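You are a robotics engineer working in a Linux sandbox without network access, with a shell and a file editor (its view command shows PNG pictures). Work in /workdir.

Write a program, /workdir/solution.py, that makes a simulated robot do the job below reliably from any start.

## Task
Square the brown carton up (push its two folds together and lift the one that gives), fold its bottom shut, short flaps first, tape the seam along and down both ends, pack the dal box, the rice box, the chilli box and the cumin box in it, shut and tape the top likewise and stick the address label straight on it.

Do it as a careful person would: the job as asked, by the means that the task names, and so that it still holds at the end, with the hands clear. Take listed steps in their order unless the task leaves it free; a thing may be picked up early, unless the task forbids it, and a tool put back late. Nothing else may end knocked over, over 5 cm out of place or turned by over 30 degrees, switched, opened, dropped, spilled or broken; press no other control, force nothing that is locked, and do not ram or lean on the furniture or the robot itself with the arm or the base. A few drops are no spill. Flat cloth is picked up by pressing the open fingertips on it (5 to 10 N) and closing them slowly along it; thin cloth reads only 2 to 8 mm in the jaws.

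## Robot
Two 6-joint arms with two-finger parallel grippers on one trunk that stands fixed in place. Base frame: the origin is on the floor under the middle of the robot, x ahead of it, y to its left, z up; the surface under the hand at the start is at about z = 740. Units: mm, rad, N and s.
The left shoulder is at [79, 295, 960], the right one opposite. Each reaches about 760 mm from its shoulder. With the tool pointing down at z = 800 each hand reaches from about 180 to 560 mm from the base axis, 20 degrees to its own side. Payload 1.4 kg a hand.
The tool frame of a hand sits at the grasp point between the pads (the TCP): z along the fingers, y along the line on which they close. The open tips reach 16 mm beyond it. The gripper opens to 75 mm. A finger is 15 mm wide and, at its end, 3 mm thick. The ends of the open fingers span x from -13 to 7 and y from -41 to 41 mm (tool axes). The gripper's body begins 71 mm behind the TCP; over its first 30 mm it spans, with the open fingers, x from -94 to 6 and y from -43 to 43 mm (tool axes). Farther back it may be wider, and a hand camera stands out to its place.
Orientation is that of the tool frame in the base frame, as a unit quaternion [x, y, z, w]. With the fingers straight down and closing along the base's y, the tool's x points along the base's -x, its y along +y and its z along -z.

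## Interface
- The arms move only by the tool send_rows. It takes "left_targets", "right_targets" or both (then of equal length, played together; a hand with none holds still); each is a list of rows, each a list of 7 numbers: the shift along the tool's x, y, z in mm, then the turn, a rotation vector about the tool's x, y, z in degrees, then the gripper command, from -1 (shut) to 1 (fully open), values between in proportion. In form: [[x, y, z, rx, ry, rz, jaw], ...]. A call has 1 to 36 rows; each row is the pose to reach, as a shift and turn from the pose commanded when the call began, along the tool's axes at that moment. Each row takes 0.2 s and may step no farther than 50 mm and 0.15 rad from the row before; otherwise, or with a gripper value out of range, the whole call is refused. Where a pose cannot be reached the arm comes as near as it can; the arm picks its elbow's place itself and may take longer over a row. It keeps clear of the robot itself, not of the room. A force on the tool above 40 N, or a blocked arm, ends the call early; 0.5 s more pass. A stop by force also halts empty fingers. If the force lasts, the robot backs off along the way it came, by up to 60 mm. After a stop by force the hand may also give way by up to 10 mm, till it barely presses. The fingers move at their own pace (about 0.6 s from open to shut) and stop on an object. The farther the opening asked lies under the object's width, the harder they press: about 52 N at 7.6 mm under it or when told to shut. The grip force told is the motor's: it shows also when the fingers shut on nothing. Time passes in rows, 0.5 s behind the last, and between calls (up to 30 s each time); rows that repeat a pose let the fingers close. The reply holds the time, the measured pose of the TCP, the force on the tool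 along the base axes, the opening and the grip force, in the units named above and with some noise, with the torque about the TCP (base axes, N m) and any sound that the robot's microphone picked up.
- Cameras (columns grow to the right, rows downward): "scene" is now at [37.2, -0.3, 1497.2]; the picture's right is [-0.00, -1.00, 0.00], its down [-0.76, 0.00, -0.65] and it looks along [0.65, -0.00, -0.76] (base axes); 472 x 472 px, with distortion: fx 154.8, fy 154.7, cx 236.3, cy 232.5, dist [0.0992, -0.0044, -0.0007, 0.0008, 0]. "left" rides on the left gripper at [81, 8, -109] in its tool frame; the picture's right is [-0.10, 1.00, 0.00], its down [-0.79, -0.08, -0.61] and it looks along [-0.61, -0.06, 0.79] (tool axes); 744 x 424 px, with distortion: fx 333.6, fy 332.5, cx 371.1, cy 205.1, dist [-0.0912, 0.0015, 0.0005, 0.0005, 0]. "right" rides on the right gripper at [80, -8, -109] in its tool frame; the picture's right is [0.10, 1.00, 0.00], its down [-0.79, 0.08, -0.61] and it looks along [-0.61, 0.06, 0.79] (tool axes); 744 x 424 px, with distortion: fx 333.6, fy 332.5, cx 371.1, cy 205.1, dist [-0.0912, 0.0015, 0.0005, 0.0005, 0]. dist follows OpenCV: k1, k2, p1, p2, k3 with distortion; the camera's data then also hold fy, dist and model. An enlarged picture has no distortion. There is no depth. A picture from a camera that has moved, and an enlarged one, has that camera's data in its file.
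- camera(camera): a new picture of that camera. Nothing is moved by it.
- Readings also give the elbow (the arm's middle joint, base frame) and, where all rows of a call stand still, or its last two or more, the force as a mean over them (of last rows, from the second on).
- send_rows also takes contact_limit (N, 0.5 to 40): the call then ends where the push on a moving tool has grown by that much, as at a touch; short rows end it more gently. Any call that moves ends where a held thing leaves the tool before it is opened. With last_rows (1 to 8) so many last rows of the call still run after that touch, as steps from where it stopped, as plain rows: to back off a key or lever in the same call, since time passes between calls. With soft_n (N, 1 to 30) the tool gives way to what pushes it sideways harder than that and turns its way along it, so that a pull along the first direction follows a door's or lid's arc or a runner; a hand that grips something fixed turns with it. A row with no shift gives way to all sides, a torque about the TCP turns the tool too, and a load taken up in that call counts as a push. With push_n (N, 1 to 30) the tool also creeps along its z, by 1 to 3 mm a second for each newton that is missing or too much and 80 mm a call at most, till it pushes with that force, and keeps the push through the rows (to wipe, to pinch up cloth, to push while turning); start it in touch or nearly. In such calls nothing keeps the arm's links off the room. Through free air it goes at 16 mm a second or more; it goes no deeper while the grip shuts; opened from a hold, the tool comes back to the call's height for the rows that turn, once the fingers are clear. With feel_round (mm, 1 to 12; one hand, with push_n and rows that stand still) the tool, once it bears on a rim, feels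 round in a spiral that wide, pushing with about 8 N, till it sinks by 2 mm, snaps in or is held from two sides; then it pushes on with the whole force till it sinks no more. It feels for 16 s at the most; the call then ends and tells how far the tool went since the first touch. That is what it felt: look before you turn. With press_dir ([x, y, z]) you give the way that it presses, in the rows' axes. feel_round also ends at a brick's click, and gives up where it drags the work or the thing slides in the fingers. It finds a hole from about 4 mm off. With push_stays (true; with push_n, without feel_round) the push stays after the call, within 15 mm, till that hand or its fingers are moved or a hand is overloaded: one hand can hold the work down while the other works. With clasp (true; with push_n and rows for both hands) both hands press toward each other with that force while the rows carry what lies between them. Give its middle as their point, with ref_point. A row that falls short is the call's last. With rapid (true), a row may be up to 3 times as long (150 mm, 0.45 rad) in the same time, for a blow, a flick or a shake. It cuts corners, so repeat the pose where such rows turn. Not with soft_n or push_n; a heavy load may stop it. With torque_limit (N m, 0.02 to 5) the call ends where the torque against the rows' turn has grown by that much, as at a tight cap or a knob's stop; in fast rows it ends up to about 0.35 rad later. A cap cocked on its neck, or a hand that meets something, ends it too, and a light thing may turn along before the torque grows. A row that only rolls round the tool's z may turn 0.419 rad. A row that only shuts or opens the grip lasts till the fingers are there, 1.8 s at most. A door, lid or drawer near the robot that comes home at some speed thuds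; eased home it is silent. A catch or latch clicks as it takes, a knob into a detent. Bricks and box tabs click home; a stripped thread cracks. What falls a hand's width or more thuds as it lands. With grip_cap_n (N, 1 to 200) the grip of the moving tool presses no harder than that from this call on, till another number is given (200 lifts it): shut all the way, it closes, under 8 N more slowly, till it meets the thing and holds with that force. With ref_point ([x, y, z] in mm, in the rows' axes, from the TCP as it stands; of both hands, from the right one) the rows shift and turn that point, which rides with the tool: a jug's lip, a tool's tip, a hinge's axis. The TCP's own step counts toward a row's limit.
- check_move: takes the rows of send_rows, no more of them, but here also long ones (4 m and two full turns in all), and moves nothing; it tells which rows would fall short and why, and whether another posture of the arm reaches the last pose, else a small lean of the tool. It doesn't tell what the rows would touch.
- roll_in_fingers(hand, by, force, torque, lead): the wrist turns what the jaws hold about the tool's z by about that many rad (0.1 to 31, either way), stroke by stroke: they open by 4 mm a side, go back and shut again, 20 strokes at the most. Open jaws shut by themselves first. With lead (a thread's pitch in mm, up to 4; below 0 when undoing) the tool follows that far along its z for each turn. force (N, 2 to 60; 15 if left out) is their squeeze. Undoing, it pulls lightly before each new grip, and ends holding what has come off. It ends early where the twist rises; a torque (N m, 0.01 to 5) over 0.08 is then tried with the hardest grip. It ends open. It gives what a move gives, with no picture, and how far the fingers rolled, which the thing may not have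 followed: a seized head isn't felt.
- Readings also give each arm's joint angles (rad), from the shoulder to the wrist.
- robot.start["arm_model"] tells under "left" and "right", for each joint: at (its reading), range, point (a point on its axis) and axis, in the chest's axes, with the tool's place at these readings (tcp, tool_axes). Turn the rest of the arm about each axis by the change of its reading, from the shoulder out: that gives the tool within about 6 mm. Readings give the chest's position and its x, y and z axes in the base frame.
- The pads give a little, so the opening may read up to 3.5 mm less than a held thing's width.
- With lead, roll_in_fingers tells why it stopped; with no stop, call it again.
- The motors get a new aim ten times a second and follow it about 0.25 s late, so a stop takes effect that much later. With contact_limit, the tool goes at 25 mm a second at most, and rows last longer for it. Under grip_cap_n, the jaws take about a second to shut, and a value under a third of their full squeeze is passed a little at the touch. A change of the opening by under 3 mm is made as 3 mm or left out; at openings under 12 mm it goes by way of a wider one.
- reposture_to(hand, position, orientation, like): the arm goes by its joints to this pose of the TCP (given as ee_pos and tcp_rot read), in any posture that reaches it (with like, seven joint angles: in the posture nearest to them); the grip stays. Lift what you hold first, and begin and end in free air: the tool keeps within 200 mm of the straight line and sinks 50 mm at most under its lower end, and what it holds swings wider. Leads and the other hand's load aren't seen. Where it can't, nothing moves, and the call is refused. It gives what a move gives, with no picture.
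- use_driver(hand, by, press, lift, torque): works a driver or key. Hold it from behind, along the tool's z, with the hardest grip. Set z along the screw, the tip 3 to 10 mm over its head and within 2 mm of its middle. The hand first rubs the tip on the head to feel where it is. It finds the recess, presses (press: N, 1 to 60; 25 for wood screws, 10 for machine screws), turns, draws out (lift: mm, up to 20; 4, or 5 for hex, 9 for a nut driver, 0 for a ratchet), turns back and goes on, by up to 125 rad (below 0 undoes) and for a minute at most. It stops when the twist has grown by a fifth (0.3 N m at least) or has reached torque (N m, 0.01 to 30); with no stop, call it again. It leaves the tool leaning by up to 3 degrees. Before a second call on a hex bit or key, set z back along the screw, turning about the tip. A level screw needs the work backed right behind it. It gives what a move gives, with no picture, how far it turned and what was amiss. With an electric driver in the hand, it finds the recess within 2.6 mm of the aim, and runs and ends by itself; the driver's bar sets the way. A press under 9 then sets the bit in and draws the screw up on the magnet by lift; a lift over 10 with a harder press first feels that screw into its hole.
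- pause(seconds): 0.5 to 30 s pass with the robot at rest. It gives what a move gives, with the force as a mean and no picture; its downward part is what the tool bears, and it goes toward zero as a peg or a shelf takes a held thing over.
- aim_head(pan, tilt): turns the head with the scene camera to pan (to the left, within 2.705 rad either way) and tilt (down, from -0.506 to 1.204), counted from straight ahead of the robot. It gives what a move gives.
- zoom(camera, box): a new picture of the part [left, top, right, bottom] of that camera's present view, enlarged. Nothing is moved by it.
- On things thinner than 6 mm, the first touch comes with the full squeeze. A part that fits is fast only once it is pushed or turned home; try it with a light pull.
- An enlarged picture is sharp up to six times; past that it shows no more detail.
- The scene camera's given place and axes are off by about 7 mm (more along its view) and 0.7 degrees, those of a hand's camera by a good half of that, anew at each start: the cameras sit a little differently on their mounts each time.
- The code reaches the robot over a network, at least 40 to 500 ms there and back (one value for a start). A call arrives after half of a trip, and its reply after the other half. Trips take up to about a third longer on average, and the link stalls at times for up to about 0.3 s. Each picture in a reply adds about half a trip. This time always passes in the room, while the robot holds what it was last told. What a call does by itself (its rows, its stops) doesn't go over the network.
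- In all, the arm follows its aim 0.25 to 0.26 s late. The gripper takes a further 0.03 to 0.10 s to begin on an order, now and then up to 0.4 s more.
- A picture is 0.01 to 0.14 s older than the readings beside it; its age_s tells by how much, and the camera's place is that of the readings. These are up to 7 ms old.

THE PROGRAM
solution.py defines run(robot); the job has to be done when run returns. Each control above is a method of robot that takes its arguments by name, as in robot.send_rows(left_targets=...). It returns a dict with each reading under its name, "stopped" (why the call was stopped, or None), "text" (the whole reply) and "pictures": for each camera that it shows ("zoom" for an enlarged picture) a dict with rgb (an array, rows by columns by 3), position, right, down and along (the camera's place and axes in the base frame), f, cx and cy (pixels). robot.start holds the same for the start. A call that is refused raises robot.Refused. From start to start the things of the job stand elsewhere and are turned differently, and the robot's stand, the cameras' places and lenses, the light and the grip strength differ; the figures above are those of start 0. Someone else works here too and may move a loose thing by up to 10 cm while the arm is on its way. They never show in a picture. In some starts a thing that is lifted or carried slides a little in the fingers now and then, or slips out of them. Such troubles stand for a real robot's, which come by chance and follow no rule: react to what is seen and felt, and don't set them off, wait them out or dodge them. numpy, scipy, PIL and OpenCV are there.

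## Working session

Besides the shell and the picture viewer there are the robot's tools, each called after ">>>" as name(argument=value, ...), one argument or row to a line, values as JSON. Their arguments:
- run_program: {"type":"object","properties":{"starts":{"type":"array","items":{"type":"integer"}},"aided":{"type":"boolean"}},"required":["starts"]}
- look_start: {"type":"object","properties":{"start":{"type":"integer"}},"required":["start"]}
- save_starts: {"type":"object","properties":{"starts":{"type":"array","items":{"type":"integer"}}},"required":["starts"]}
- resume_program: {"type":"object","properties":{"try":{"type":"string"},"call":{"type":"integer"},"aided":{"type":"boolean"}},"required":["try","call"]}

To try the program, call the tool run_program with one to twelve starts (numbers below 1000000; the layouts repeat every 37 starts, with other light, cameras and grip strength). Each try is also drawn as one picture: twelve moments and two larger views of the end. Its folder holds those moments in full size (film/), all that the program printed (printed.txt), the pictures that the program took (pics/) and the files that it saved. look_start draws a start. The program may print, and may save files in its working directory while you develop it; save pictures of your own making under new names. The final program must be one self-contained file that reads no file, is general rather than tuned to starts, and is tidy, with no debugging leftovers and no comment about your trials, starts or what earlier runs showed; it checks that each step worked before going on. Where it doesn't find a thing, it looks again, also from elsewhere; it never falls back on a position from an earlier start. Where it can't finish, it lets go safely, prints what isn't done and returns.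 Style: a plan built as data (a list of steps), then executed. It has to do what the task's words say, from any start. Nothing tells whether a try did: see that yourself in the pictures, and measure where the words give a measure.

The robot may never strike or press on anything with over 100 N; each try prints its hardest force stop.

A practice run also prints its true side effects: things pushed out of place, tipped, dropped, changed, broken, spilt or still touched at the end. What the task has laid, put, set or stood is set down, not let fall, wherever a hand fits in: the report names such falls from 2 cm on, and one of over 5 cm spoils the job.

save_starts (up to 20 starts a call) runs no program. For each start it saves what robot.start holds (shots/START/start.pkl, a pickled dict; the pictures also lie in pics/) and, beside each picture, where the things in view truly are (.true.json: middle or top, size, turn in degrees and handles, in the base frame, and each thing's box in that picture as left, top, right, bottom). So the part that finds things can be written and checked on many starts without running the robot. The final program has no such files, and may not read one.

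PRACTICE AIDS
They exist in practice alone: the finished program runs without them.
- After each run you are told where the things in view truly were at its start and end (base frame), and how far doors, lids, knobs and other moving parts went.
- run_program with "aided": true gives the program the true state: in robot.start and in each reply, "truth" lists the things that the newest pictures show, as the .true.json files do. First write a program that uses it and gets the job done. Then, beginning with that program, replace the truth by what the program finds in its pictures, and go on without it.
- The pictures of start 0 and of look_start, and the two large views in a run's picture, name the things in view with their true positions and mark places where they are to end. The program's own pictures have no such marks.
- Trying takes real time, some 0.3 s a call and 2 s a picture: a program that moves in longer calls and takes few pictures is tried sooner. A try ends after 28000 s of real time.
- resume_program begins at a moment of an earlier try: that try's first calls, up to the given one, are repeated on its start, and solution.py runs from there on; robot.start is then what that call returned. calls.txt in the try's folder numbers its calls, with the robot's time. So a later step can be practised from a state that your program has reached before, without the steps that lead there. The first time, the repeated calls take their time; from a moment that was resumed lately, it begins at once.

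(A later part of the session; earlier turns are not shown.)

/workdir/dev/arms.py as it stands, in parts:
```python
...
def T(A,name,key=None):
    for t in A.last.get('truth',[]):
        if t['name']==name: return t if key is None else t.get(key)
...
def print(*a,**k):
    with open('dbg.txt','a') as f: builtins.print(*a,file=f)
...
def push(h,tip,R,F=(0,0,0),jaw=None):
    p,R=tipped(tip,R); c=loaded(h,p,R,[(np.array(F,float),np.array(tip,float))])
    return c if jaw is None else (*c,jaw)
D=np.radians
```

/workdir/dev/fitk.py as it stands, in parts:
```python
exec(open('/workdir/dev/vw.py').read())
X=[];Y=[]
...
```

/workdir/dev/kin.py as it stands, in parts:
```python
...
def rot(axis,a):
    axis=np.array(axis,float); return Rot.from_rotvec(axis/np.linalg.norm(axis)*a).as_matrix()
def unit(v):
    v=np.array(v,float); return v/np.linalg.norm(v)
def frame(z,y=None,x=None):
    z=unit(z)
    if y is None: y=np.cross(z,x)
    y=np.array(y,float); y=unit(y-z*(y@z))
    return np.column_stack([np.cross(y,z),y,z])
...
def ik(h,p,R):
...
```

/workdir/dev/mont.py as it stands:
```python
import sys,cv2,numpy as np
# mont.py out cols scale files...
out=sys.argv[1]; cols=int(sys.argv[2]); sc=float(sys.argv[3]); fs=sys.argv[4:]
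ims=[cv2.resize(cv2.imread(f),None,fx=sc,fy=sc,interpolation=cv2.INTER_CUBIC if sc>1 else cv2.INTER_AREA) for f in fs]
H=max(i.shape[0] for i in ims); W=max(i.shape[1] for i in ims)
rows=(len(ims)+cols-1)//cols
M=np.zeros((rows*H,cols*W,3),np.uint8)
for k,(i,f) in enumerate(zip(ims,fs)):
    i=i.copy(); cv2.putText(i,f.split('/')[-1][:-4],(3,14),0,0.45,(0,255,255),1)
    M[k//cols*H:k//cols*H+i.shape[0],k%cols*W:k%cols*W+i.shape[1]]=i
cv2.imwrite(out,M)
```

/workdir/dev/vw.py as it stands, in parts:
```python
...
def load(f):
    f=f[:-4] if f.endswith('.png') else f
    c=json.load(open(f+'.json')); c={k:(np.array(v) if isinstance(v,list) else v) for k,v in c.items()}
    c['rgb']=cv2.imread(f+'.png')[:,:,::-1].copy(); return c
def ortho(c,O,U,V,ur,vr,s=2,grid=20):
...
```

```bash
cd /workdir; cat dev/kin.py dev/arms.py; cat dev/mk.sh dev/show.sh dev/last.sh
```

```text
import numpy as np
from scipy.spatial.transform import Rotation as Rot
def Rq(q): return Rot.from_quat(q).as_matrix()
def rot(axis,a):
    axis=np.array(axis,float); return Rot.from_rotvec(axis/np.linalg.norm(axis)*a).as_matrix()
def unit(v):
    v=np.array(v,float); return v/np.linalg.norm(v)
def frame(z,y=None,x=None):
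    z=unit(z)
    if y is None: y=np.cross(z,x)
    y=np.array(y,float); y=unit(y-z*(y@z))
    return np.column_stack([np.cross(y,z),y,z])
DOWN=frame([0,0,-1],[0,1,0])
SIDE={'left':1,'right':-1}
LO=np.array([-2.58309,-1.53589,0.03491,-1.53589,0.03491,-2.05949]); HI=np.array([3.01942,2.05949,3.05433,1.53589,3.10669,2.05949])
L1,L2,A2,L3,L4,OFF=264.0,252.25,0.2402,73.9,166.5,44.0
def fk(h,q,pts=False):
    s=SIDE[h]; B=np.array([60,300*s,960.])
    R1=rot([0,0,1],-s*q[0]); d=lambda a:R1@np.array([np.sin(a),0,np.cos(a)])
    S=B+R1@[20,0,0]; E=S+L1*d(q[1]); F=E+L2*d(q[1]+q[2]-A2); a=q[1]+q[2]+q[3]; W=F+L3*d(a)
    R=R1@rot([0,1,0],a)@rot([1,0,0],-s*(q[4]-np.pi/2)*S5)@rot([0,0,1],-s*q[5])
    p=W+R@[OFF,0,L4]
    return (p,R,S,E,F,W) if pts else (p,R)
S5=1
def ik(h,p,R):
    s=SIDE[h]; B=np.array([60,300*s,960.])
    W=np.array(p)-R@[OFF,0,L4]-B
    hd=np.arctan2(W[1],W[0]); R1=rot([0,0,1],hd); M=R1.T@R; z=M[:,2]
    a=np.arctan2(z[0],z[2])
    if a<-0.8: a+=2*np.pi
    b=-np.arcsin(np.clip(z[1],-1,1))
    N=(rot([0,1,0],a)@rot([1,0,0],b)).T@M
    c=np.arctan2(N[1,0],N[0,0])
    r=np.hypot(W[0],W[1])-20-L3*np.sin(a); zz=W[2]-L3*np.cos(a); D=np.hypot(r,zz)
    ce=(D*D-L1*L1-L2*L2)/(2*L1*L2); e=np.arccos(np.clip(ce,-1,1))
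    q2=np.arctan2(r,zz)-np.arctan2(L2*np.sin(e),L1+L2*np.cos(e)); q3=e+A2
    q=np.array([-s*hd,q2,q3,a-q2-q3,np.pi/2-s*b*S5,-s*c])
    m=min(np.min(q-LO),np.min(HI-q),(L1+L2-D)/100)
    return q,m
def q6(j): return np.array([j[0],j[1],j[3],j[4],j[5],j[6]])
import cv2, json, pickle, time
def look_pose(eye,target,up=(0,0,1),h='right'):
    """tool pose that puts the hand camera at eye, looking at target (picture upside down)"""
    s=SIDE[h]
    Ct=np.array([[-0.10*s,1,0],[-0.79,-0.08*s,-0.61],[-0.61,-0.06*s,0.79]]).T
    u,_,vt=np.linalg.svd(Ct); Ct=u@vt
    a=unit(np.array(target,float)-eye); d=unit(np.array(up,float)-a*(np.array(up,float)@a))
    R=np.column_stack([np.cross(d,a),d,a])@Ct.T
    return np.array(eye,float)-R@[80.5,8*s,-109],R
class Arms:
    def __init__(s,robot):
        s.r=robot; s.last=robot.start; s.cmd={}
        for h in SIDE: s.sync(h)
        s.jaw={h:(1.0 if robot.start[h+'_grip_force']<2 and robot.start[h+'_finger_gap']>70 else -1.0) for h in SIDE}
        s.mem={}
        if robot.start['time']>0: s.restore()
    def key(s): return tuple(np.round(np.r_[s.last['left_ee_pos'],s.last['right_ee_pos']]))
    def save(s):
        with open('state.pkl','ab') as f: pickle.dump((s.last['time'],s.key(),s.cmd,s.jaw,s.mem),f)
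    def restore(s):
        import glob; best=None
        for fn in sorted(glob.glob('/workdir/runs/*/state.pkl'))[::-1]:
            with open(fn,'rb') as f:
                while True:
                    try: e=pickle.load(f)
                    except EOFError: break
                    if -0.01<s.last['time']-e[0]<4 and np.abs(np.array(e[1])-s.key()).max()<3 and (best is None or e[0]>best[0]): best=e
        print('restored',best and best[0],s.last['time'])
        if best: s.cmd,s.jaw,s.mem=best[2:]
    def pose(s,h): return np.array(s.last[h+'_ee_pos']),Rq(s.last[h+'_tcp_rot'])
    def sync(s,h): s.cmd[h]=s.pose(h)
    def F(s,h): return np.array(s.last[h+'_contact_force'])
    def path(s,wps,step=40,rstep=0.13,hold=0,**kw):
        rows={h:[] for h in SIDE if any(h in w for w in wps)}
        cur={h:s.cmd[h] for h in rows}; jaw=dict(s.jaw)
        for w in wps:
            n=1
            for h in rows:
                if h in w:
                    p,R=w[h][:2]; p0,R0=cur[h]
                    n=max(n,int(np.ceil(np.linalg.norm(np.array(p)-p0)/step-1e-6)),int(np.ceil(Rot.from_matrix(R0.T@R).magnitude()/rstep-1e-6)))
            for h in rows:
                p0,R0=cur[h]; p,R,*j=w.get(h,cur[h]); p=np.array(p,float)
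                if j: jaw[h]=j[0]
                rv=Rot.from_matrix(R0.T@R).as_rotvec()
                for i in range(1,n+1): rows[h].append((p0+(p-p0)*i/n,R0@Rot.from_rotvec(rv*i/n).as_matrix(),jaw[h]))
                cur[h]=(p,R)
        for h in rows:
            rows[h]+=[rows[h][-1]]*hold
            ms=[ik(h,r[0],r[1]) for r in rows[h]]; k=int(np.argmin([m[1] for m in ms]))
            if ms[k][1]<0: print('  !! unreachable',h,k,len(ms),rows[h][k][0].round(0),ms[k][0].round(2),round(ms[k][1],2))
        N=len(next(iter(rows.values())))
        for k in range(0,N,36):
            a={}
            for h in rows:
                p0,R0=s.cmd[h]
                a[h+'_targets']=[[float(v) for v in (*(R0.T@(p-p0)),*Rot.from_matrix(R0.T@R).as_rotvec(degrees=True),j)] for p,R,j in rows[h][k:k+36]]
                e=rows[h][k:k+36][-1]; s.cmd[h]=e[:2]; s.jaw[h]=e[2]
            s.last=s.r.send_rows(**a,**kw)
            with open('log.jsonl','a') as f: f.write(json.dumps({h:dict(qc=list(ik(h,*s.cmd[h])[0]),q=list(q6(s.last[h+'_joint angles'])),F=s.last[h+'_contact_force'],M=s.last[h+'_wrist_torque'],stop=s.last['stopped']) for h in SIDE})+'\n')
            extra=[l for l in s.last['text'].split('\n') if not l.startswith(('time','left_','right_','chest','head pan','left joints','right joints'))]
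            if extra or s.last['stopped']: print('  ##',s.last['stopped'],extra)
            if s.last['stopped'] or any('out of reach' in l for l in extra):
                for h in rows: s.sync(h)
                break
        s.save()
        return s.last
    def go(s,tg,**kw): return s.path([tg],**kw)
    def repo(s,h,p,R):
        q,m=ik(h,p,R)
        if m<0: print('  !! repo unreachable',h,np.round(p),q.round(2),m)
        s.last=s.r.reposture_to(hand=h,position=[float(v) for v in p],orientation=[float(v) for v in Rot.from_matrix(R).as_quat()],like=[float(v) for v in np.insert(q,2,0)])
        s.cmd[h]=(np.array(p,float),R); s.save()
    def rep(s,tag=''):
        o=[]
        for h in SIDE:
            p,R=s.pose(h); pc,Rc=s.cmd[h]
            o.append('%s p%s e%s r%s F%s g%.1f/%.0f'%(h[0],p.round(0),(p-pc).round(1),Rot.from_matrix(R@Rc.T).as_rotvec(degrees=True).round(1),s.F(h).round(1),s.last[h+'_finger_gap'],s.last[h+'_grip_force']))
        print('%s t=%.0f'%(tag,s.last['time']),' | '.join(o))
    def pic(s,cam): return s.r.camera(camera=cam)['pictures'][cam]
    def zoom(s,cam,box): return s.r.zoom(camera=cam,box=[int(b) for b in box])['pictures']['zoom']
def camR(c): return np.array([c['right'],c['down'],c['along']]).T
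def proj(c,P):
    X=(np.atleast_2d(P)-c['position'])@camR(c); x,y=X[:,0]/X[:,2],X[:,1]/X[:,2]; r2=x*x+y*y; k=c.get('dist',np.zeros(5))
    g=1+k[0]*r2+k[1]*r2*r2
    return np.column_stack([c['f']*(x*g+2*k[2]*x*y+k[3]*(r2+2*x*x))+c['cx'],c.get('fy',c['f'])*(y*g+k[2]*(r2+2*y*y)+2*k[3]*x*y)+c['cy']])
def zoom_at(A,c,P,half,cam='scene'):
    u=proj(c,P)[0]; H,W=c['rgb'].shape[:2]; w=half*c['f']/np.linalg.norm(np.array(P)-c['position']); hh=w*H/W
    return A.zoom(cam,[max(0,u[0]-w),max(0,u[1]-hh),min(W,u[0]+w),min(H,u[1]+hh)])
np.set_printoptions(suppress=True,linewidth=200)
def T(A,name,key=None):
    for t in A.last.get('truth',[]):
        if t['name']==name: return t if key is None else t.get(key)
def carton_state(A,tag='',box=None,cam=True):
    if box is not None: r=A.r.zoom(camera='scene',box=box)
    else: r=A.r.camera(camera='scene')
    o=[]
    for t in r.get('truth',[]):
        n=t['name']
        if n.startswith('brown'):
            n=''.join(w[0] for w in n.split()[2:]) or 'C'
            o.append('%s:%s'%(n,t['now']) if 'now' in t else '%s:%s/%s/%s'%(n,t.get('centre',t.get('top')),t.get('yaw'),t.get('tilt')))
    print('   ',tag,' '.join(o)); A.truth=r.get('truth',[])
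    return r
def tipped(tip,R,ext=16): return np.array(tip,float)-R@[-3,0,ext],R

def jac(h,q):
    p,R=fk(h,q); J=np.zeros((6,6))
    for i in range(6):
        d=np.zeros(6); d[i]=1e-5; p2,R2=fk(h,q+d); J[:3,i]=(p2-p)/1e-5/1000; J[3:,i]=Rot.from_matrix(R2@R.T).as_rotvec()/1e-5
    return J
KP=np.array([80,80,80,10,10,10.])
def forced(h,p,R,F,at=None):
    """command that leaves the tool at (p,R) while it pushes with F"""
    q,_=ik(h,p,R); F=np.array(F,float); M=np.zeros(3) if at is None else np.cross((np.array(at)-p)/1000,F)
    return fk(h,q+jac(h,q).T@np.r_[F,M]/KP)
def tstate(A):
    o=[]
    for t in A.last.get('truth',[]):
        n=t['name']
        if n.startswith('brown') and not n.endswith('inside'):
            n=''.join(w[0] for w in n.split()[2:]) or 'C'
            o.append('%s:%s'%(n,t['now']) if 'now' in t else '%s:%s/%s/%s'%(n,t.get('centre'),t.get('yaw'),t.get('tilt')))
    return ' '.join(sorted(o))
import builtins
def print(*a,**k):
    with open('dbg.txt','a') as f: builtins.print(*a,file=f)
def hand_pts(gap=0,h='right'):
    P=[]
    for z,x0,t in ((16,-6,3),(0,-22,5),(-20,-42,13),(-40,-65,25),(-50,-94,28),(-65,-94,28)):
        for x in np.linspace(x0,7,4):
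            for s in (1,-1): P+=[[x,s*(gap/2+t),z],[x,s*gap/2,z]]
    P+=[[x,y,z] for x in np.linspace(-94,6,5) for y in (-43,-20,20,43) for z in (-70,-88)]
    P+=[[-44+30*np.cos(a),30*np.sin(a),z] for a in np.arange(0,6.28,0.785) for z in (-110,-140,-170,-195)]
    P+=[[x,8*SIDE[h]+y,z] for x in (65,95) for y in(-12,12) for z in (-105,-132)]+[[30,0,-120]]
    return np.array(P,float)
def box_dist(P,c,size,yaw):
    Q=np.abs((P-c)@rot([0,0,1],yaw))-np.array(size)/2
    return (np.linalg.norm(np.maximum(Q,0),axis=1)+np.minimum(Q.max(1),0)).min()
def truth_of(s):
    th={}
    for cc in ['scene','right','left']:
        for t in json.load(open('/workdir/shots/%d/pics/000_%s.true.json'%(s,cc)))['things']: th[t['name']]=t
    return th
Z=np.array([0,0,1.])
def gun_truth(A):
    t=T(A,'red tape gun'); return None if t is None else (t['centre'],t['yaw'],t['tilt'])
def gun_axes(yaw):
    u=np.array([np.cos(yaw),np.sin(yaw),0]); return u,np.cross(u,Z)
def gunpose(d,alpha,roller,ug=-55):
    a=np.radians(alpha)
    u=-np.sin(a)*d-np.cos(a)*Z; v=np.cos(a)*d-np.sin(a)*Z; w=np.cross(v,u)
    return np.array(roller,float)+(ug-141)*u+(17-50)*v-6*w,frame(-w,x=u)
def box_at(c,P,half):
    u=proj(c,P)[0]; w=half*c['f']/np.linalg.norm(np.array(P)-c['position'])
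    return [int(v) for v in (max(0,u[0]-w),max(0,u[1]-w),min(472,u[0]+w),min(472,u[1]+w))]
def loaded(h,p,R,loads):
    q,_=ik(h,p,R); w=np.zeros(6)
    for F,at in loads: w+=np.r_[F,np.cross((np.array(at)-p)/1000,F)]
    return fk(h,q+jac(h,q).T@w/KP)
def gun_cmd(d,al,P,F=(0,0,0)):
    p,R=gunpose(d,al,P); return loaded('right',p,R,[(np.array([0,0,3.8]),p+R@[60,0,-6]),(np.array(F,float),P)])
def cstate(A):
    o={}
    for t in A.last.get('truth',[]):
        n=t['name']
        if n.startswith('brown'):
            n=''.join(w[0] for w in n.split()[2:]) or 'C'
            o[n]=t['now'] if 'now' in t else (t.get('centre',t.get('top')),t.get('yaw'),t.get('tilt'))
    return ' '.join('%s:%s'%(k,str(o[k]).replace('.0','').replace(' ','')) for k in ('C','i','lw','rw','bw','lbf','rbf','fbf','bbf','ltf','rtf','ftf','btf') if k in o)
def st(A,tag): A.rep(tag); print('     ',cstate(A))
def push(h,tip,R,F=(0,0,0),jaw=None):
    p,R=tipped(tip,R); c=loaded(h,p,R,[(np.array(F,float),np.array(tip,float))])
    return c if jaw is None else (*c,jaw)
D=np.radians
#!/bin/bash
cat /workdir/dev/kin.py /workdir/dev/arms.py "$@" > /workdir/solution.py
#!/bin/bash
cd /workdir; d=$(ls -d runs/* | tail -1); echo $d; cat $d/dbg.txt; grep -A12 Traceback $d/printed.txt; python3 dev/mont.py v/a.png ${1:-3} ${2:-1} $(ls $d/pics/*.png | tail -${3:-3})
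#!/bin/bash
# montage of the newest run's zooms: last.sh cols scale [pattern] [tail n]
cd /workdir; d=$(ls -d runs/* | sort | tail -1); echo $d
python3 dev/mont.py v/a.png $1 $2 $(ls $d/pics/*${3:-zoom}*.png | tail -${4:-99})
```

```bash
cd /workdir; cat dev/e7.py dev/e8.py; cat dev/vw.py
```

```text
def run(robot):
    A=Arms(robot); robot.aim_head(pan=0,tilt=0.95)
    t=T(A,'brown carton inside'); Rz=rot([0,0,1],np.radians(t['yaw']+90)); C=np.array(t['top'])*[1,1,0]+Rz@[44.5,0,0]
    W=lambda y,z,x=0:C+Rz@[x,y,z]
    lean=lambda a:Rz@rot([1,0,0],D(a))@DOWN
    A.go({'left':(*tipped(W(135,820),lean(-40)),-1),'right':(*tipped(W(-310,820),lean(35)),-1)},hold=2)
    c=A.pic('scene'); BOX=box_at(c,W(-90,830),300)
    A.go({'left':tipped(W(135,736),lean(-40)),'right':tipped(W(-310,736),lean(35))},step=15,hold=2); A.rep()
    z0={h:736+A.pose(h)[0][2]-A.cmd[h][0][2] for h in SIDE}; print(z0)
    def cmd(th,out=0,P=None):
        if P is None: P=np.interp(th,[9,15,25,40,60,90],[20,15,10,5,2,1])
        s=np.interp(th,[15,100],[0,70]); t=D(th); r=170-min(th,40)*0.3
        Q=W(-120-s-r*np.cos(t)-out,z0['right']+r*np.sin(t)); L=W(121-s,z0['left']+np.interp(th,[40,80],[0,8])); u=unit(L-Q)
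        return {'left':push('left',L,lean(-np.interp(th,[15,80],[40,50])),-P*u*[1,1,0]-[0,0,np.interp(th,[30,50],[3,0])]),'right':push('right',Q,lean(np.interp(th,[2,60],[35,50])),u*P)}
    A.path([cmd(2,15,0),cmd(2,0,3)],step=6,hold=1); A.go(cmd(2),step=12); st(A,'pushed')
    th0=2
    for th in (11,26,59,101):
        A.path([cmd(a) for a in range(th0+3,th+1,3)],hold=1); th0=th; st(A,'th%d'%th)
    A.zoom('scene',BOX)
    A.path([cmd(a,0,0) for a in range(98,45,-5)],hold=2); st(A,'back')
    A.go({'left':tipped(W(110,840),lean(-40)),'right':tipped(W(-360,870),lean(40))},hold=1); st(A,'free'); A.zoom('scene',BOX)

    t=T(A,'brown carton'); Rz=rot([0,0,1],np.radians(t['yaw']+90)); C=np.array(t['centre'])*[1,1,0]; th=T(A,'brown carton left wall','now')
    def top(th,up=0,F=0,y=-70):
        return {'right':push('right',W(y-170*np.cos(D(th)),748+170*np.sin(D(th))+up),Rz@rot([0,1,0],D(-20))@rot([1,0,0],D(20))@DOWN,[0,0,-F])}
    A.go({'left':tipped(W(230,900),lean(-30))})
    A.path([top(th,30,0,-170),top(th,30),top(th,0,1)],step=20,hold=1); st(A,'on')
    for a in (90,110,135):
        A.path([top(b,0,np.interp(b,[70,90],[2,5])) for b in np.linspace(th,a,6)],step=15,hold=1); th=a; st(A,'a%d'%a)
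    A.zoom('scene',BOX)
    A.path([top(b,10,0) for b in np.linspace(135,90,10)]+[top(90,40)],step=15,hold=2); st(A,'off'); A.zoom('scene',BOX)
def run(robot):
    A=Arms(robot)
    lean=lambda a,f=0:Rz@rot([0,1,0],D(-f))@rot([1,0,0],D(a))@DOWN
    t=T(A,'brown carton') or dict(yaw=-83,centre=[396,-159,742]); Rz=rot([0,0,1],np.radians(t['yaw']+90)); C=np.array(t['centre'])*[1,1,0]; th=81
    W=lambda y,z,x=0:C+Rz@[x,y,z]
    A.repo('right',*tipped(W(-210,880),lean(35,20)));A.repo('left',*tipped(W(200,830),lean(-35,20)))
    c=A.pic('scene'); BOX=box_at(c,W(0,830),300)
    def cl(x,z,out=0,F=0,sh=np.zeros(3),w=0):
        o={}
        for h,s in SIDE.items():
            o[h]=push(h,W(s*(122+out)-(z-744)/np.tan(D(th)),z,x)+Rz@sh,lean(-48*s,15),Rz@[0,-s*F,w])
        return o
    A.path([cl(-30,830,50),cl(-30,775,30),cl(-30,775,0,1)],step=20,hold=1); st(A,'touch'); A.go(cl(-30,775,0,7),step=8,hold=1); st(A,'clasp')
    for x,z in ((5,40),(20,80),(40,110),(80,140)):
        A.go(cl(-30,775,0,7,np.array([x,0,z]),0.3),step=12,hold=1); st(A,'up%d'%z)
        A.zoom('scene',BOX)
    A.go(cl(-30,775,0,4,np.array([x,0,z]),0.5),step=15,hold=5); st(A,'light');A.zoom('scene',BOX)
import sys; sys.path.insert(0,'/workdir/dev')
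exec(open('/workdir/dev/kin.py').read()); exec(open('/workdir/dev/arms.py').read())
def load(f):
    f=f[:-4] if f.endswith('.png') else f
    c=json.load(open(f+'.json')); c={k:(np.array(v) if isinstance(v,list) else v) for k,v in c.items()}
    c['rgb']=cv2.imread(f+'.png')[:,:,::-1].copy(); return c
def ortho(c,O,U,V,ur,vr,s=2,grid=20):
    us=np.arange(ur[0],ur[1],1/s); vs=np.arange(vr[0],vr[1],1/s)
    P=np.array(O,float)+us[None,:,None]*np.array(U,float)+vs[:,None,None]*np.array(V,float)
    m=proj(c,P.reshape(-1,3)).reshape(len(vs),len(us),2).astype(np.float32)
    im=cv2.remap(c['rgb'],m[...,0],m[...,1],cv2.INTER_CUBIC)[:,:,::-1].copy()
    if grid:
        o=im.copy()
        for u in range(int(np.ceil(ur[0]/grid))*grid,int(ur[1]),grid):
            x=int((u-ur[0])*s); cv2.line(o,(x,0),(x,im.shape[0]),(255,255,0),1); cv2.putText(im,str(u),(x+1,10),0,0.33,(0,255,255),1)
        for v in range(int(np.ceil(vr[0]/grid))*grid,int(vr[1]),grid):
            y=int((v-vr[0])*s); cv2.line(o,(0,y),(im.shape[1],y),(255,255,0),1); cv2.putText(im,str(v),(0,y-1),0,0.33,(0,255,255),1)
        im=cv2.addWeighted(im,0.8,o,0.2,0)
    return im
def ray(c,u):
    u=np.atleast_2d(np.array(u,float)); k=c.get('dist',np.zeros(5))
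    K=np.array([[c['f'],0,c['cx']],[0,c.get('fy',c['f']),c['cy']],[0,0,1]])
    x=cv2.undistortPoints(u.reshape(-1,1,2),K,k).reshape(-1,2)
    d=np.column_stack([x,np.ones(len(x))])@camR(c).T
    return d/np.linalg.norm(d,axis=1)[:,None]
def onz(c,u,z):
    d=ray(c,u); return c['position']+d*((z-c['position'][2])/d[:,2])[:,None]
```

View /workdir/start0/pics/000_scene.png

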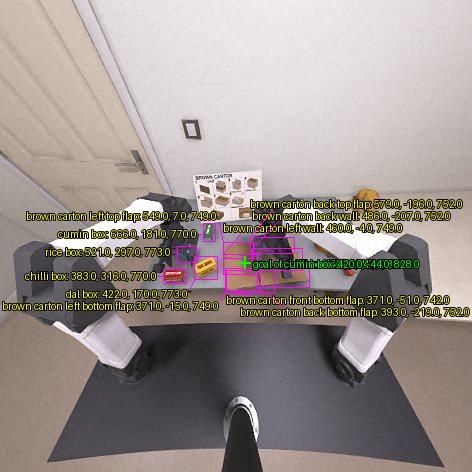

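```bash
cd /workdir; ls runs | tail -30; ls runs/023_start12 runs/023_start12/pics; cat runs/023_start12/dbg.txt; cat runs/023_start12/calls.txt; cat tools_list.py; ls v; nproc; free -g
```

```text
002_start1
004_start0
005_start0
006_start19
007_start19
008_start19
009_start19
010_start11
011_start11
012_start12
013_start12
014_start12
015_start12
016_start7
017_start7
018_start7
019_start7
020_start12
021_start12
022_start12
023_start12
024_start12
025_start12
runs/023_start12:
calls.txt
dbg.txt
film
film.png
log.jsonl
pics
printed.txt
solution.py

runs/023_start12/pics:
022_scene.json
022_scene.png
024_zoom.json
024_zoom.png
032_zoom.json
032_zoom.png
034_zoom.json
034_zoom.png
free t=34 l p[363. 119. 769.] e[-0.1  0.   0. ] r[0. 0. 0.] F[ 0.4 -0.4 -1.3] g0.0/38 | r p[ 412. -347.  946.] e[ 3.5 -2.  -7.1] r[-5.8 -1.4  1. ] F[-1.6  0.7 -1.4] g0.0/39
      C:([396,-159,742],-83,0) i:([352,-165,828],-83,None) lw:81 rw:81 bw:99 lbf:-0 rbf:-0 bbf:0 ltf:-0 rtf:-0 btf:0
clasp t=40 l p[342. -54. 852.] e[ 0.   7.5 -3.1] r[1.  0.2 0.6] F[-0.6  2.4 -0.1] g0.0/39 | r p[ 375. -317.  826.] e[ 10.9 -23.5 -16.8] r[-7.4 -2.9  1. ] F[ 0.6 -3.  -0.7] g0.0/38
      C:([395,-154,743],-82,0) i:([351,-159,829],-82,None) lw:72.1 rw:72.1 bw:107.9 lbf:-0 rbf:-0 fbf:0 bbf:0 ltf:-0 rtf:-0
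up30 t=41 l p[343. -57. 886.] e[ 0.3  5.3 -1.8] r[ 0.5 -0.4  0.5] F[ 0.3  1.6 -1.1] g0.0/39 | r p[ 370. -310.  855.] e[  5.2 -16.8 -19.6] r[-7.1 -1.5  1.4] F[-0.6 -0.7 -1.2] g0.0/39
      C:([393,-149,756],-83,7) i:([347,-144,842],-83,None) lw:66.4 rw:66.4 bw:113.6 lbf:-0 rbf:-0 fbf:0 bbf:0 ltf:-0 rtf:-0
up70 t=43 l p[339. -58. 925.] e[-2.5  3.5 -2.1] r[ 0.3 -0.5  0.1] F[ 0.9 -0.2 -0.5] g0.0/38 | r p[ 369. -306.  896.] e[  3.4 -11.9 -18.7] r[-6.6 -1.   1.5] F[-0.6 -1.2 -0.7] g0.0/39
      C:([391,-146,767],-83,12) i:([345,-134,851],-83,None) lw:65 rw:65 bw:115 lbf:-0 rbf:-0 bbf:0 ltf:-0 rtf:-0 btf:0
up110 t=45 l p[339. -58. 966.] e[-1.8  2.2 -0.5] r[-0.  -0.8  0.1] F[ 0.4  0.2 -0.5] g0.0/38 | r p[ 368. -300.  938.] e[  2.2  -5.6 -17. ] r[-6.  -1.   1.4] F[-0.9 -0.5 -0.5] g0.0/39
      C:([388,-131,742],-85,0) i:([344,-135,828],-85,None) lw:78.8 rw:78.8 bw:101.2 lbf:-0 rbf:-0 bbf:0 ltf:-0 rtf:-0 btf:0
light t=47 l p[338. -53. 960.] e[-3.  -0.   2.8] r[-0.5 -0.6 -0.4] F[-0.2 -0.1 -0.5] g0.0/39 | r p[ 372. -305.  938.] e[  2.9  -3.1 -13.4] r[-4.9 -0.9  1.2] F[ 0.5  0.  -0.2] g0.0/38
      C:([388,-131,742],-85,0) i:([344,-135,828],-85,None) lw:78.8 rw:78.8 bw:101.2 lbf:-0 rbf:-0 bbf:0 ltf:-0 rtf:-0 btf:0
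1 1.2 s aim_head
2 4.2 s send_rows
3 4.6 s camera
4 7.2 s send_rows
5 9.9 s send_rows
6 12.2 s send_rows
7 13.9 s send_rows
8 15.9 s send_rows
9 19.2 s send_rows
10 23.2 s send_rows
11 23.6 s zoom
12 24.1 s camera
13 26.0 s send_rows
14 28.1 s send_rows
15 29.8 s send_rows
16 30.1 s camera
17 33.6 s send_rows
18 33.9 s zoom
19 38.0 s send_rows
20 39.7 s send_rows
21 41.4 s send_rows
22 43.1 s send_rows
23 44.8 s send_rows
24 45.1 s zoom
25 47.3 s send_rows
26 47.6 s zoom
import json,pickle,glob,sys
for s in sorted(int(p.split('/')[1]) for p in glob.glob('shots/*')):
    th={}
    for c in ['scene','right','left']:
        for t in json.load(open('shots/%d/pics/000_%s.true.json'%(s,c)))['things']: th[t['name']]=t
    d=pickle.load(open('shots/%d/start.pkl'%s,'rb'))
    print('---',s,d['left_ee_pos'],d['right_ee_pos'],d['head pan, tilt'],d['pictures']['scene']['f'],d['pictures']['scene']['rgb'].shape,d['pictures']['left']['f'])
    for n,t in th.items():
        if 'flap' in n or 'wall' in n: continue
        print('  ',n,t.get('centre',t.get('top')),t.get('size'),t.get('yaw'),t.get('tilt'))
a.png
b.png
2
               total        used        free      shared  buff/cache   available
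Mem:               3           0           3           0           0           3
Swap:              0           0           0
```

```bash
cd /workdir; python3 - <<'E'
import json,pickle,glob
for s in range(37):
    th={}
    for c in ['scene','right','left']:
        for t in json.load(open('shots/%d/pics/000_%s.true.json'%(s,c)))['things']: th[t['name']]=t
    def f(n):
        t=th.get(n)
        if not t: return '-'
        c=t.get('centre',t.get('top')); return '(%d,%d)%d'%(c[0],c[1],t.get('yaw',0))
    print(s,'C',f('brown carton'),'gun',f('red tape gun'),'feed',f('label feeder'),'leaf',f('leaflet'),'| d',f('dal box'),'r',f('rice box'),'ch',f('chilli box'),'cu',f('cumin box'))
    if s==0: print([ (n,t) for n,t in th.items() if not n.startswith('brown') or n=='brown carton' or 'inside' in n])
E
ls runs/00*/pics | head -80
```

```text
0 C - gun - feed - leaf - | d (422,170)120 r (521,297)52 ch (383,316)91 cu (666,181)-6
[('dal box', {'name': 'dal box', 'centre': [422.0, 170.0, 773.0], 'size': [100.0, 50.0, 66.0], 'yaw': 120.0, 'tilt': 0, 'foot_top_z': [740.0, 806.0], 'box': [290, 105, 390, 215]}), ('brown carton inside', {'name': 'brown carton inside', 'top': [420.0, -44.0, 828.0], 'size': [228.0, 158.0], 'yaw': -83.0}), ('rice box', {'name': 'rice box', 'centre': [521.0, 297.0, 773.0], 'size': [100.0, 50.0, 66.0], 'yaw': 52.0, 'tilt': 0, 'foot_top_z': [740.0, 806.0], 'box': [405, 175, 482, 270]}), ('chilli box', {'name': 'chilli box', 'centre': [383.0, 316.0, 770.0], 'size': [85.0, 45.0, 60.0], 'yaw': 91.0, 'tilt': 0, 'foot_top_z': [740.0, 800.0], 'box': [429, 76, 535, 150]}), ('cumin box', {'name': 'cumin box', 'centre': [666.0, 181.0, 770.0], 'size': [85.0, 45.0, 60.0], 'yaw': -6.0, 'tilt': 0, 'foot_top_z': [740.0, 800.0], 'box': [354, 268, 386, 336]}), ('address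 label', {'name': 'address label', 'centre': [777.0, -377.0, 815.0], 'size': [76.0, 114.0, 0.0], 'yaw': -111.0, 'tilt': 0, 'foot_top_z': [814.0, 816.0], 'box': [51, 349, 105, 389]})]
1 C - gun - feed - leaf - | d (343,328)-91 r (603,177)-172 ch (718,269)-42 cu (384,216)122
2 C - gun (500,-304)6 feed - leaf - | d (361,283)-167 r (462,479)159 ch (503,288)29 cu (644,369)-101
3 C - gun - feed - leaf - | d (305,189)-86 r (339,346)-19 ch (411,143)146 cu (564,138)-87
4 C (496,-58)-101 gun - feed - leaf - | d (520,314)164 r (281,186)-150 ch (656,209)-24 cu (503,174)-120
5 C - gun - feed - leaf - | d (279,251)-76 r (393,304)-169 ch (511,314)66 cu (621,180)-53
6 C - gun - feed - leaf - | d (335,308)-173 r (403,170)-34 ch (552,283)-113 cu (654,306)78
7 C - gun (436,-494)12 feed - leaf - | d (325,212)136 r (560,304)102 ch (635,34)-93 cu (468,210)0
8 C - gun - feed - leaf - | d (301,288)130 r (463,294)166 ch (427,196)-178 cu (611,290)94
9 C - gun (481,-462)-1 feed - leaf - | d (346,324)-54 r (503,227)103 ch (574,116)-179 cu (598,319)107
10 C (391,-161)-90 gun - feed - leaf - | d (274,102)-129 r (467,220)117 ch (407,43)74 cu (557,116)97
11 C (382,115)-90 gun (391,-361)10 feed - leaf - | d (279,425)-20 r (567,187)-68 ch (505,316)-74 cu (583,342)98
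12 C (379,-32)-85 gun - feed - leaf - | d (372,301)47 r (541,344)143 ch (516,163)87 cu (664,269)-35
13 C (325,-120)-84 gun (383,-585)3 feed - leaf - | d (245,145)-52 r (417,166)-124 ch (527,24)-130 cu (512,305)-153
14 C (358,38)-65 gun - feed - leaf - | d (290,228)-170 r (460,296)19 ch (627,94)-13 cu (638,249)-118
15 C - gun (428,-274)14 feed - leaf - | d (427,452)-58 r (607,303)112 ch (427,333)-61 cu (582,441)34
16 C - gun (477,-354)3 feed - leaf - | d (372,427)86 r (542,328)105 ch (669,252)-30 cu (648,404)-69
17 C - gun - feed - leaf - | d (352,357)149 r (372,510)170 ch (477,361)113 cu (631,359)-28
18 C (408,61)-87 gun - feed - leaf - | d (427,249)-174 r (649,213)-96 ch (471,382)121 cu (594,399)55
19 C (399,-44)-89 gun - feed - leaf - | d (542,183)64 r (439,307)-74 ch (420,195)172 cu (598,400)137
20 C - gun - feed - leaf - | d (292,272)-93 r (362,409)165 ch (222,157)97 cu (649,224)166
21 C (379,-53)-73 gun - feed - leaf - | d (441,184)80 r (329,320)-81 ch (588,160)129 cu (651,277)-158
22 C (361,1)-60 gun - feed - leaf - | d (431,297)-60 r (271,366)-9 ch (532,103)-115 cu (583,305)-32
23 C (343,-65)-84 gun (439,-510)-6 feed - leaf - | d (634,53)-44 r (358,160)-99 ch (465,150)-63 cu (657,227)-11
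24 C - gun (393,-345)4 feed - leaf - | d (260,369)92 r (361,415)-115 ch (504,368)-142 cu (663,381)-92
25 C (438,-41)-81 gun - feed - leaf - | d (375,174)-19 r (448,335)40 ch (571,164)79 cu (575,357)-51
26 C (352,103)-82 gun (375,-252)8 feed - leaf - | d (282,501)-117 r (425,438)58 ch (336,292)-137 cu (556,479)89
27 C - gun (392,-369)17 feed - leaf - | d (276,278)88 r (368,357)-91 ch (516,218)-178 cu (622,404)176
28 C (398,-32)-69 gun - feed - leaf - | d (566,255)0 r (438,192)-130 ch (368,325)-134 cu (729,222)135
29 C (347,-82)-78 gun - feed - leaf - | d (283,152)83 r (444,226)147 ch (585,-62)77 cu (563,324)-123
30 C (239,-204)-132 gun - feed - leaf (475,-512)-136 | d (458,119)-3 r (364,-48)-129 ch (501,-43)127 cu (569,-193)-109
31 C - gun (441,-461)10 feed - leaf - | d (346,173)91 r (376,374)157 ch (417,239)-79 cu (457,138)168
32 C - gun (536,-418)1 feed - leaf - | d (339,149)-78 r (404,367)-136 ch (483,205)82 cu (664,206)-175
33 C - gun - feed - leaf - | d (494,254)152 r (387,364)5 ch (367,256)-18 cu (630,235)179
34 C (246,-219)-139 gun - feed - leaf (497,-480)-131 | d (345,53)-144 r (469,52)-147 ch (620,-2)-147 cu (670,-202)-101
35 C (374,56)-90 gun (391,-361)10 feed - leaf - | d (282,452)-47 r (350,308)-90 ch (430,413)104 cu (258,331)116
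36 C - gun - feed - leaf - | d (386,355)-48 r (427,160)-114 ch (658,104)-149 cu (540,279)45
runs/002_start1/pics:
000_left.json
000_left.png
000_right.json
000_right.png
000_scene.json
000_scene.png

runs/004_start0/pics:
000_left.json
000_left.png
000_right.json
000_right.png
000_scene.json
000_scene.png
003_scene.json
003_scene.png
004_zoom.json
004_zoom.png
005_zoom.json
005_zoom.png
006_zoom.json
006_zoom.png
007_zoom.json
007_zoom.png
008_zoom.json
008_zoom.png

runs/005_start0/pics:
000_left.json
000_left.png
000_right.json
000_right.png
000_scene.json
000_scene.png
003_right.json
003_right.png
004_zoom.json
004_zoom.png
006_right.json
006_right.png
007_zoom.json
007_zoom.png
010_right.json
010_right.png
011_zoom.json
011_zoom.png
013_right.json
013_right.png
014_zoom.json
014_zoom.png
016_right.json
016_right.png
017_zoom.json
017_zoom.png
020_right.json
020_right.png
021_zoom.json
021_zoom.png
023_left.json
023_left.png
024_zoom.json
024_zoom.png

runs/006_start19/pics:
000_left.json
000_left.png
000_right.json
000_right.png
000_scene.json
000_scene.png
014_zoom.json
014_zoom.png
020_zoom.json
020_zoom.png

runs/007_start19/pics:
000_left.json
000_left.png
000_right.json
```

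```bash
cd /workdir; cat > dev/sv.py <<'E'
exec(open('/workdir/dev/vw.py').read())
ims=[]
for s in range(37):
    c=load('shots/%d/pics/000_scene'%s)
    im=ortho(c,[0,0,740],[0,-1,0],[-1,0,0],(-750,750),(-1100,-100),s=0.26,grid=0)
    for x in (200,400,600,800,1000): cv2.line(im,(0,int((1100-x)*.26)),(8,int((1100-x)*.26)),(0,0,255),1); cv2.line(im,(192,int((1100-x)*.26)),(198,int((1100-x)*.26)),(0,0,255),1)
    cv2.putText(im,str(s),(5,15),0,0.6,(0,0,255),2); ims.append(im)
ims+=[ims[0]*0]*3
for k in range(2):
    cv2.imwrite('v/%s.png'%'ab'[k],np.vstack([np.hstack(ims[i:i+4]) for i in range(20*k,20*k+20,4)]))
E
python3 dev/sv.py
```

```text
(no output)
```

View /workdir/v/a.png

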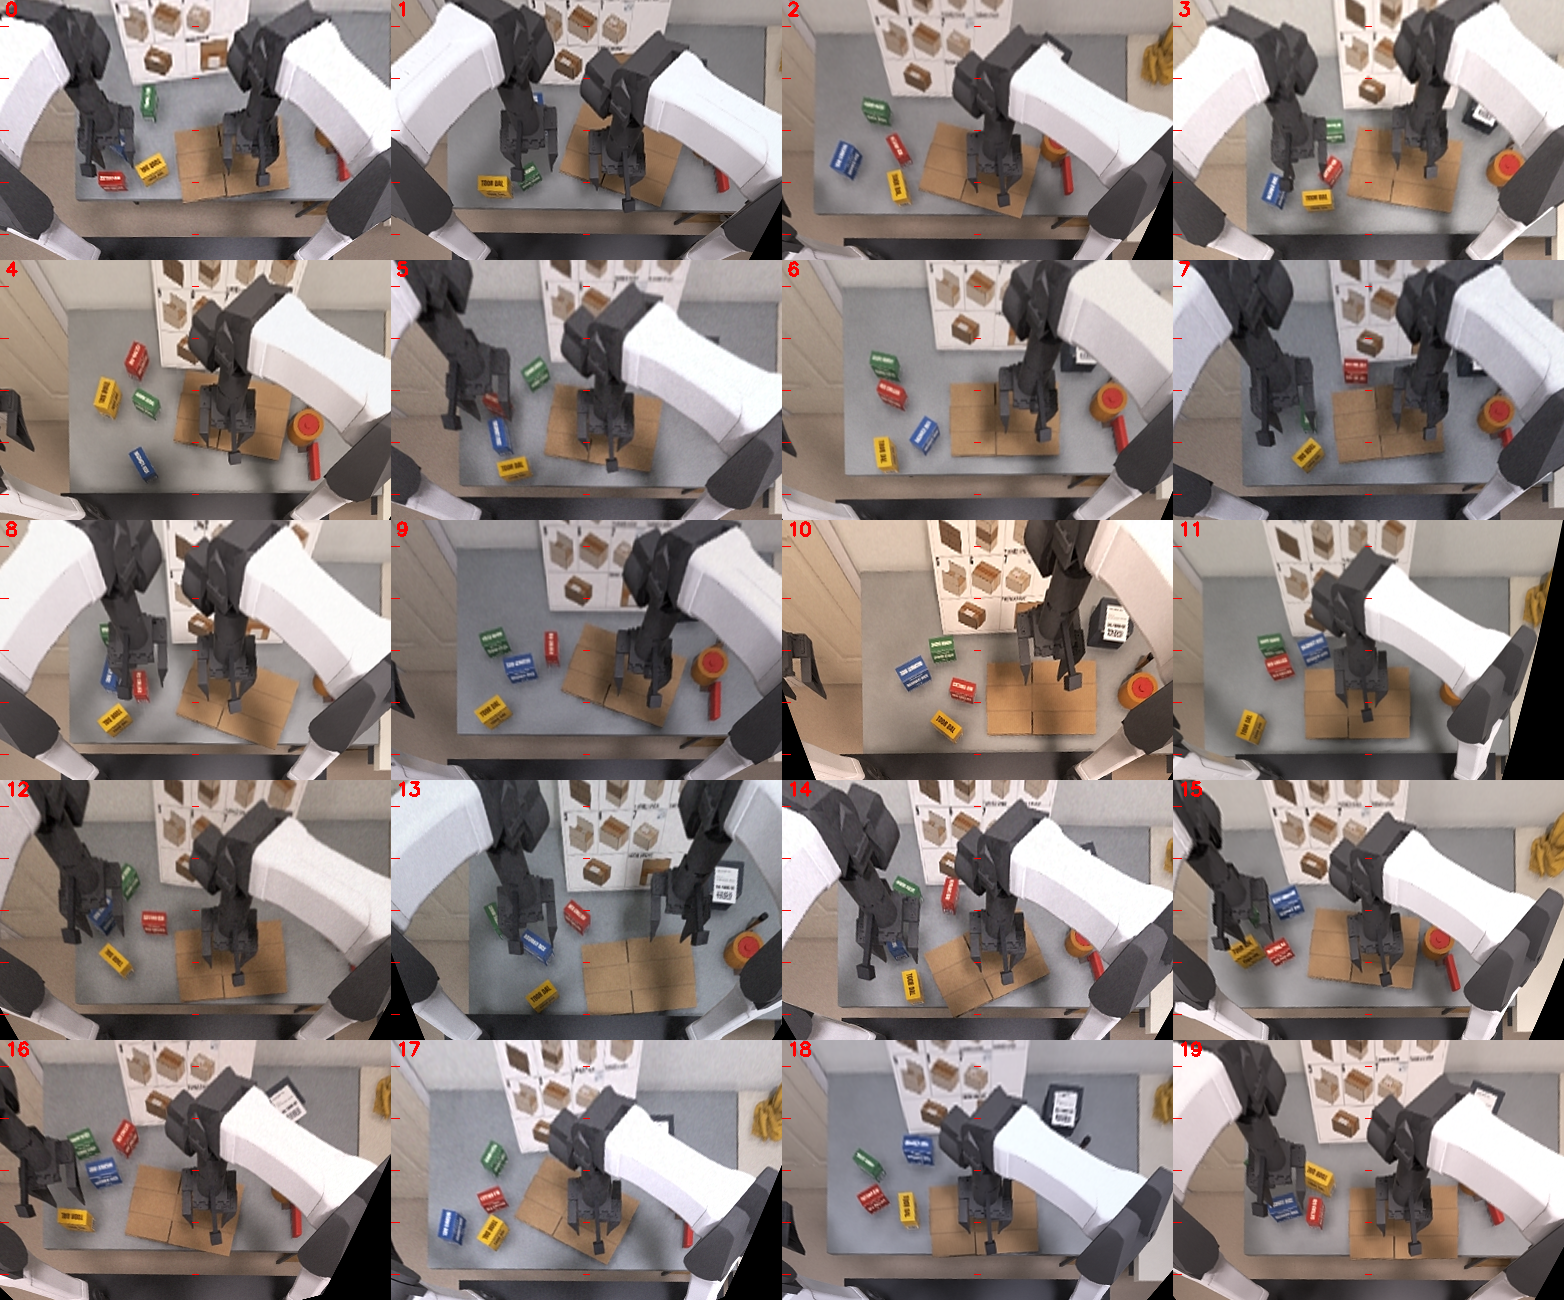

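```bash
cd /workdir
cat >> dev/arms.py <<'E'
def hv(psi): return np.array([np.cos(psi),np.sin(psi),0.])
def cframe(A):
    t=T(A,'brown carton'); return np.array(t['centre'],float),D(t['yaw']+180)
def spit(C,psi,roll,F,out=0,tilt=4,jaw=0.9,w=0.5,dl=(0,0,0)):
    """three-point clasp about the long axis through C"""
    e=hv(psi); f=hv(psi-np.pi/2); z=unit(e-Z*np.tan(D(tilt)))
    R=rot(z,D(roll))@frame(z,x=f)
    Rl=frame(unit(-e+0.35*f-0.55*Z),x=-f)
    return {'right':push('right',C-e*(122+out),R,e*F+Z*w,jaw),'left':push('left',C+e*(122+out)+dl,Rl,-e*F+Z*w,-1)}
E
cat > dev/s3.py <<'E'
exec(open('/workdir/dev/vw.py').read()); print=builtins.print
for C,psi in (((440,50),80),((470,0),75),((470,0),80),((470,40),85),((470,80),90),((420,0),80)):
  for tilt in (2,4,6):
    o=[]
    for z,roll in ((850,10),(915,45),(880,100),(880,0),(915,90),(805,180)):
        s=spit(np.array([*C,z],float),D(psi),roll,0,tilt=tilt,w=0); q,m=ik('right',*s['right'][:2]); ql,ml=ik('left',*s['left'][:2])
        o.append('%s %.2f/%.2f'%(np.degrees(q[3:]).round().astype(int),m,ml))
    print(C,psi,tilt,' '.join(o))
E
python3 dev/s3.py
```

```text
(440, 50) 80 2 [-100   21  -85] -0.21/0.45 [-78  21 -50] 0.18/0.45 [-77  19   4] 0.19/0.45 [-96  21 -95] -0.14/0.45 [-70  19  -6] 0.30/0.45 [-88  17  83] -0.01/0.45
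(440, 50) 80 4 [-92  22 -90] -0.07/0.45 [-68  21 -55] 0.34/0.45 [-68  19  -2] 0.30/0.45 [ -87   22 -100] 0.01/0.45 [-61  20 -11] 0.31/0.45 [-80  17  77] 0.14/0.45
(440, 50) 80 6 [-84  22 -95] 0.07/0.45 [-59  22 -60] 0.35/0.45 [-59  20  -7] 0.31/0.45 [ -79   22 -105] 0.16/0.45 [-52  20 -16] 0.32/0.45 [-71  18  71] 0.28/0.45
(470, 0) 75 2 [-99  18 -86] -0.19/0.46 [-76  18 -51] 0.20/0.46 [-76  16   3] 0.21/0.46 [-95  18 -96] -0.12/0.46 [-69  16  -7] 0.25/0.46 [-87  14  82] 0.02/0.46
(470, 0) 75 4 [-90  19 -92] -0.03/0.46 [-66  18 -57] 0.29/0.46 [-66  17  -3] 0.26/0.46 [ -85   19 -102] 0.05/0.46 [-58  17 -13] 0.26/0.46 [-77  15  75] 0.19/0.46
(470, 0) 75 6 [-81  19 -97] 0.13/0.46 [-56  19 -63] 0.30/0.46 [-56  18  -9] 0.27/0.46 [ -75   19 -107] 0.18/0.46 [-48  18 -19] 0.28/0.46 [-68  16  68] 0.24/0.46
(470, 0) 80 2 [-89  12 -90] -0.02/0.48 [-68  11 -55] 0.16/0.48 [-67  10  -1] 0.14/0.48 [ -85   12 -100] 0.06/0.48 [-60  10 -11] 0.15/0.48 [-76   9  78] 0.13/0.48
(470, 0) 80 4 [-76  12 -99] 0.18/0.48 [-54  12 -64] 0.17/0.48 [-52  11 -11] 0.16/0.48 [ -71   12 -109] 0.16/0.48 [-46  11 -21] 0.16/0.48 [-62  10  66] 0.14/0.48
(470, 0) 80 6 [ -63   13 -107] 0.19/0.48 [-41  13 -72] 0.19/0.48 [-40  12 -19] 0.18/0.48 [ -58   13 -117] 0.01/0.48 [-34  12 -29] 0.18/0.48 [-49  11  57] 0.16/0.48
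(470, 40) 85 2 [-84  12 -90] 0.08/0.48 [-65  12 -55] 0.17/0.48 [-63  11  -1] 0.15/0.48 [ -80   12 -100] 0.14/0.48 [-57  11 -10] 0.15/0.48 [-71  10  78] 0.13/0.48
(470, 40) 85 4 [-71  12 -98] 0.18/0.48 [-51  12 -64] 0.18/0.48 [-49  11 -10] 0.16/0.48 [ -67   12 -109] 0.17/0.48 [-44  12 -20] 0.17/0.48 [-57  10  67] 0.15/0.48
(470, 40) 85 6 [ -59   13 -106] 0.20/0.48 [-39  13 -71] 0.20/0.48 [-37  13 -18] 0.18/0.48 [ -55   13 -116] 0.03/0.48 [-32  13 -28] 0.19/0.48 [-45  11  58] 0.16/0.48
(470, 80) 90 2 [-77  12 -90] 0.17/0.47 [-60  12 -55] 0.17/0.47 [-58  11  -1] 0.15/0.47 [ -74   12 -100] 0.17/0.47 [-53  11 -11] 0.15/0.47 [-64  10  78] 0.13/0.47
(470, 80) 90 4 [-65  12 -99] 0.18/0.47 [-47  12 -64] 0.18/0.47 [-44  11 -10] 0.16/0.47 [ -61   12 -109] 0.16/0.47 [-39  12 -20] 0.17/0.47 [-51  10  67] 0.15/0.47
(470, 80) 90 6 [ -53   13 -107] 0.20/0.47 [-35  13 -72] 0.20/0.47 [-33  12 -18] 0.18/0.47 [ -49   13 -117] 0.02/0.47 [-27  13 -28] 0.19/0.47 [-39  11  58] 0.16/0.47
(420, 0) 80 2 [-101   12  -90] -0.22/0.48 [-75  11 -55] 0.17/0.48 [-75  10  -1] 0.14/0.48 [ -96   12 -100] -0.13/0.48 [-67  10 -11] 0.15/0.48 [-86   9  77] 0.03/0.48
(420, 0) 80 4 [-87  12 -99] 0.02/0.48 [-60  12 -64] 0.18/0.48 [-59  11 -11] 0.16/0.48 [ -81   12 -109] 0.12/0.48 [-51  11 -20] 0.16/0.48 [-71  10  66] 0.14/0.48
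(420, 0) 80 6 [ -74   13 -106] 0.20/0.48 [-47  13 -71] 0.20/0.48 [-46  12 -19] 0.18/0.48 [ -68   13 -117] 0.02/0.48 [-38  13 -28] 0.18/0.48 [-58  11  57] 0.15/0.48
```

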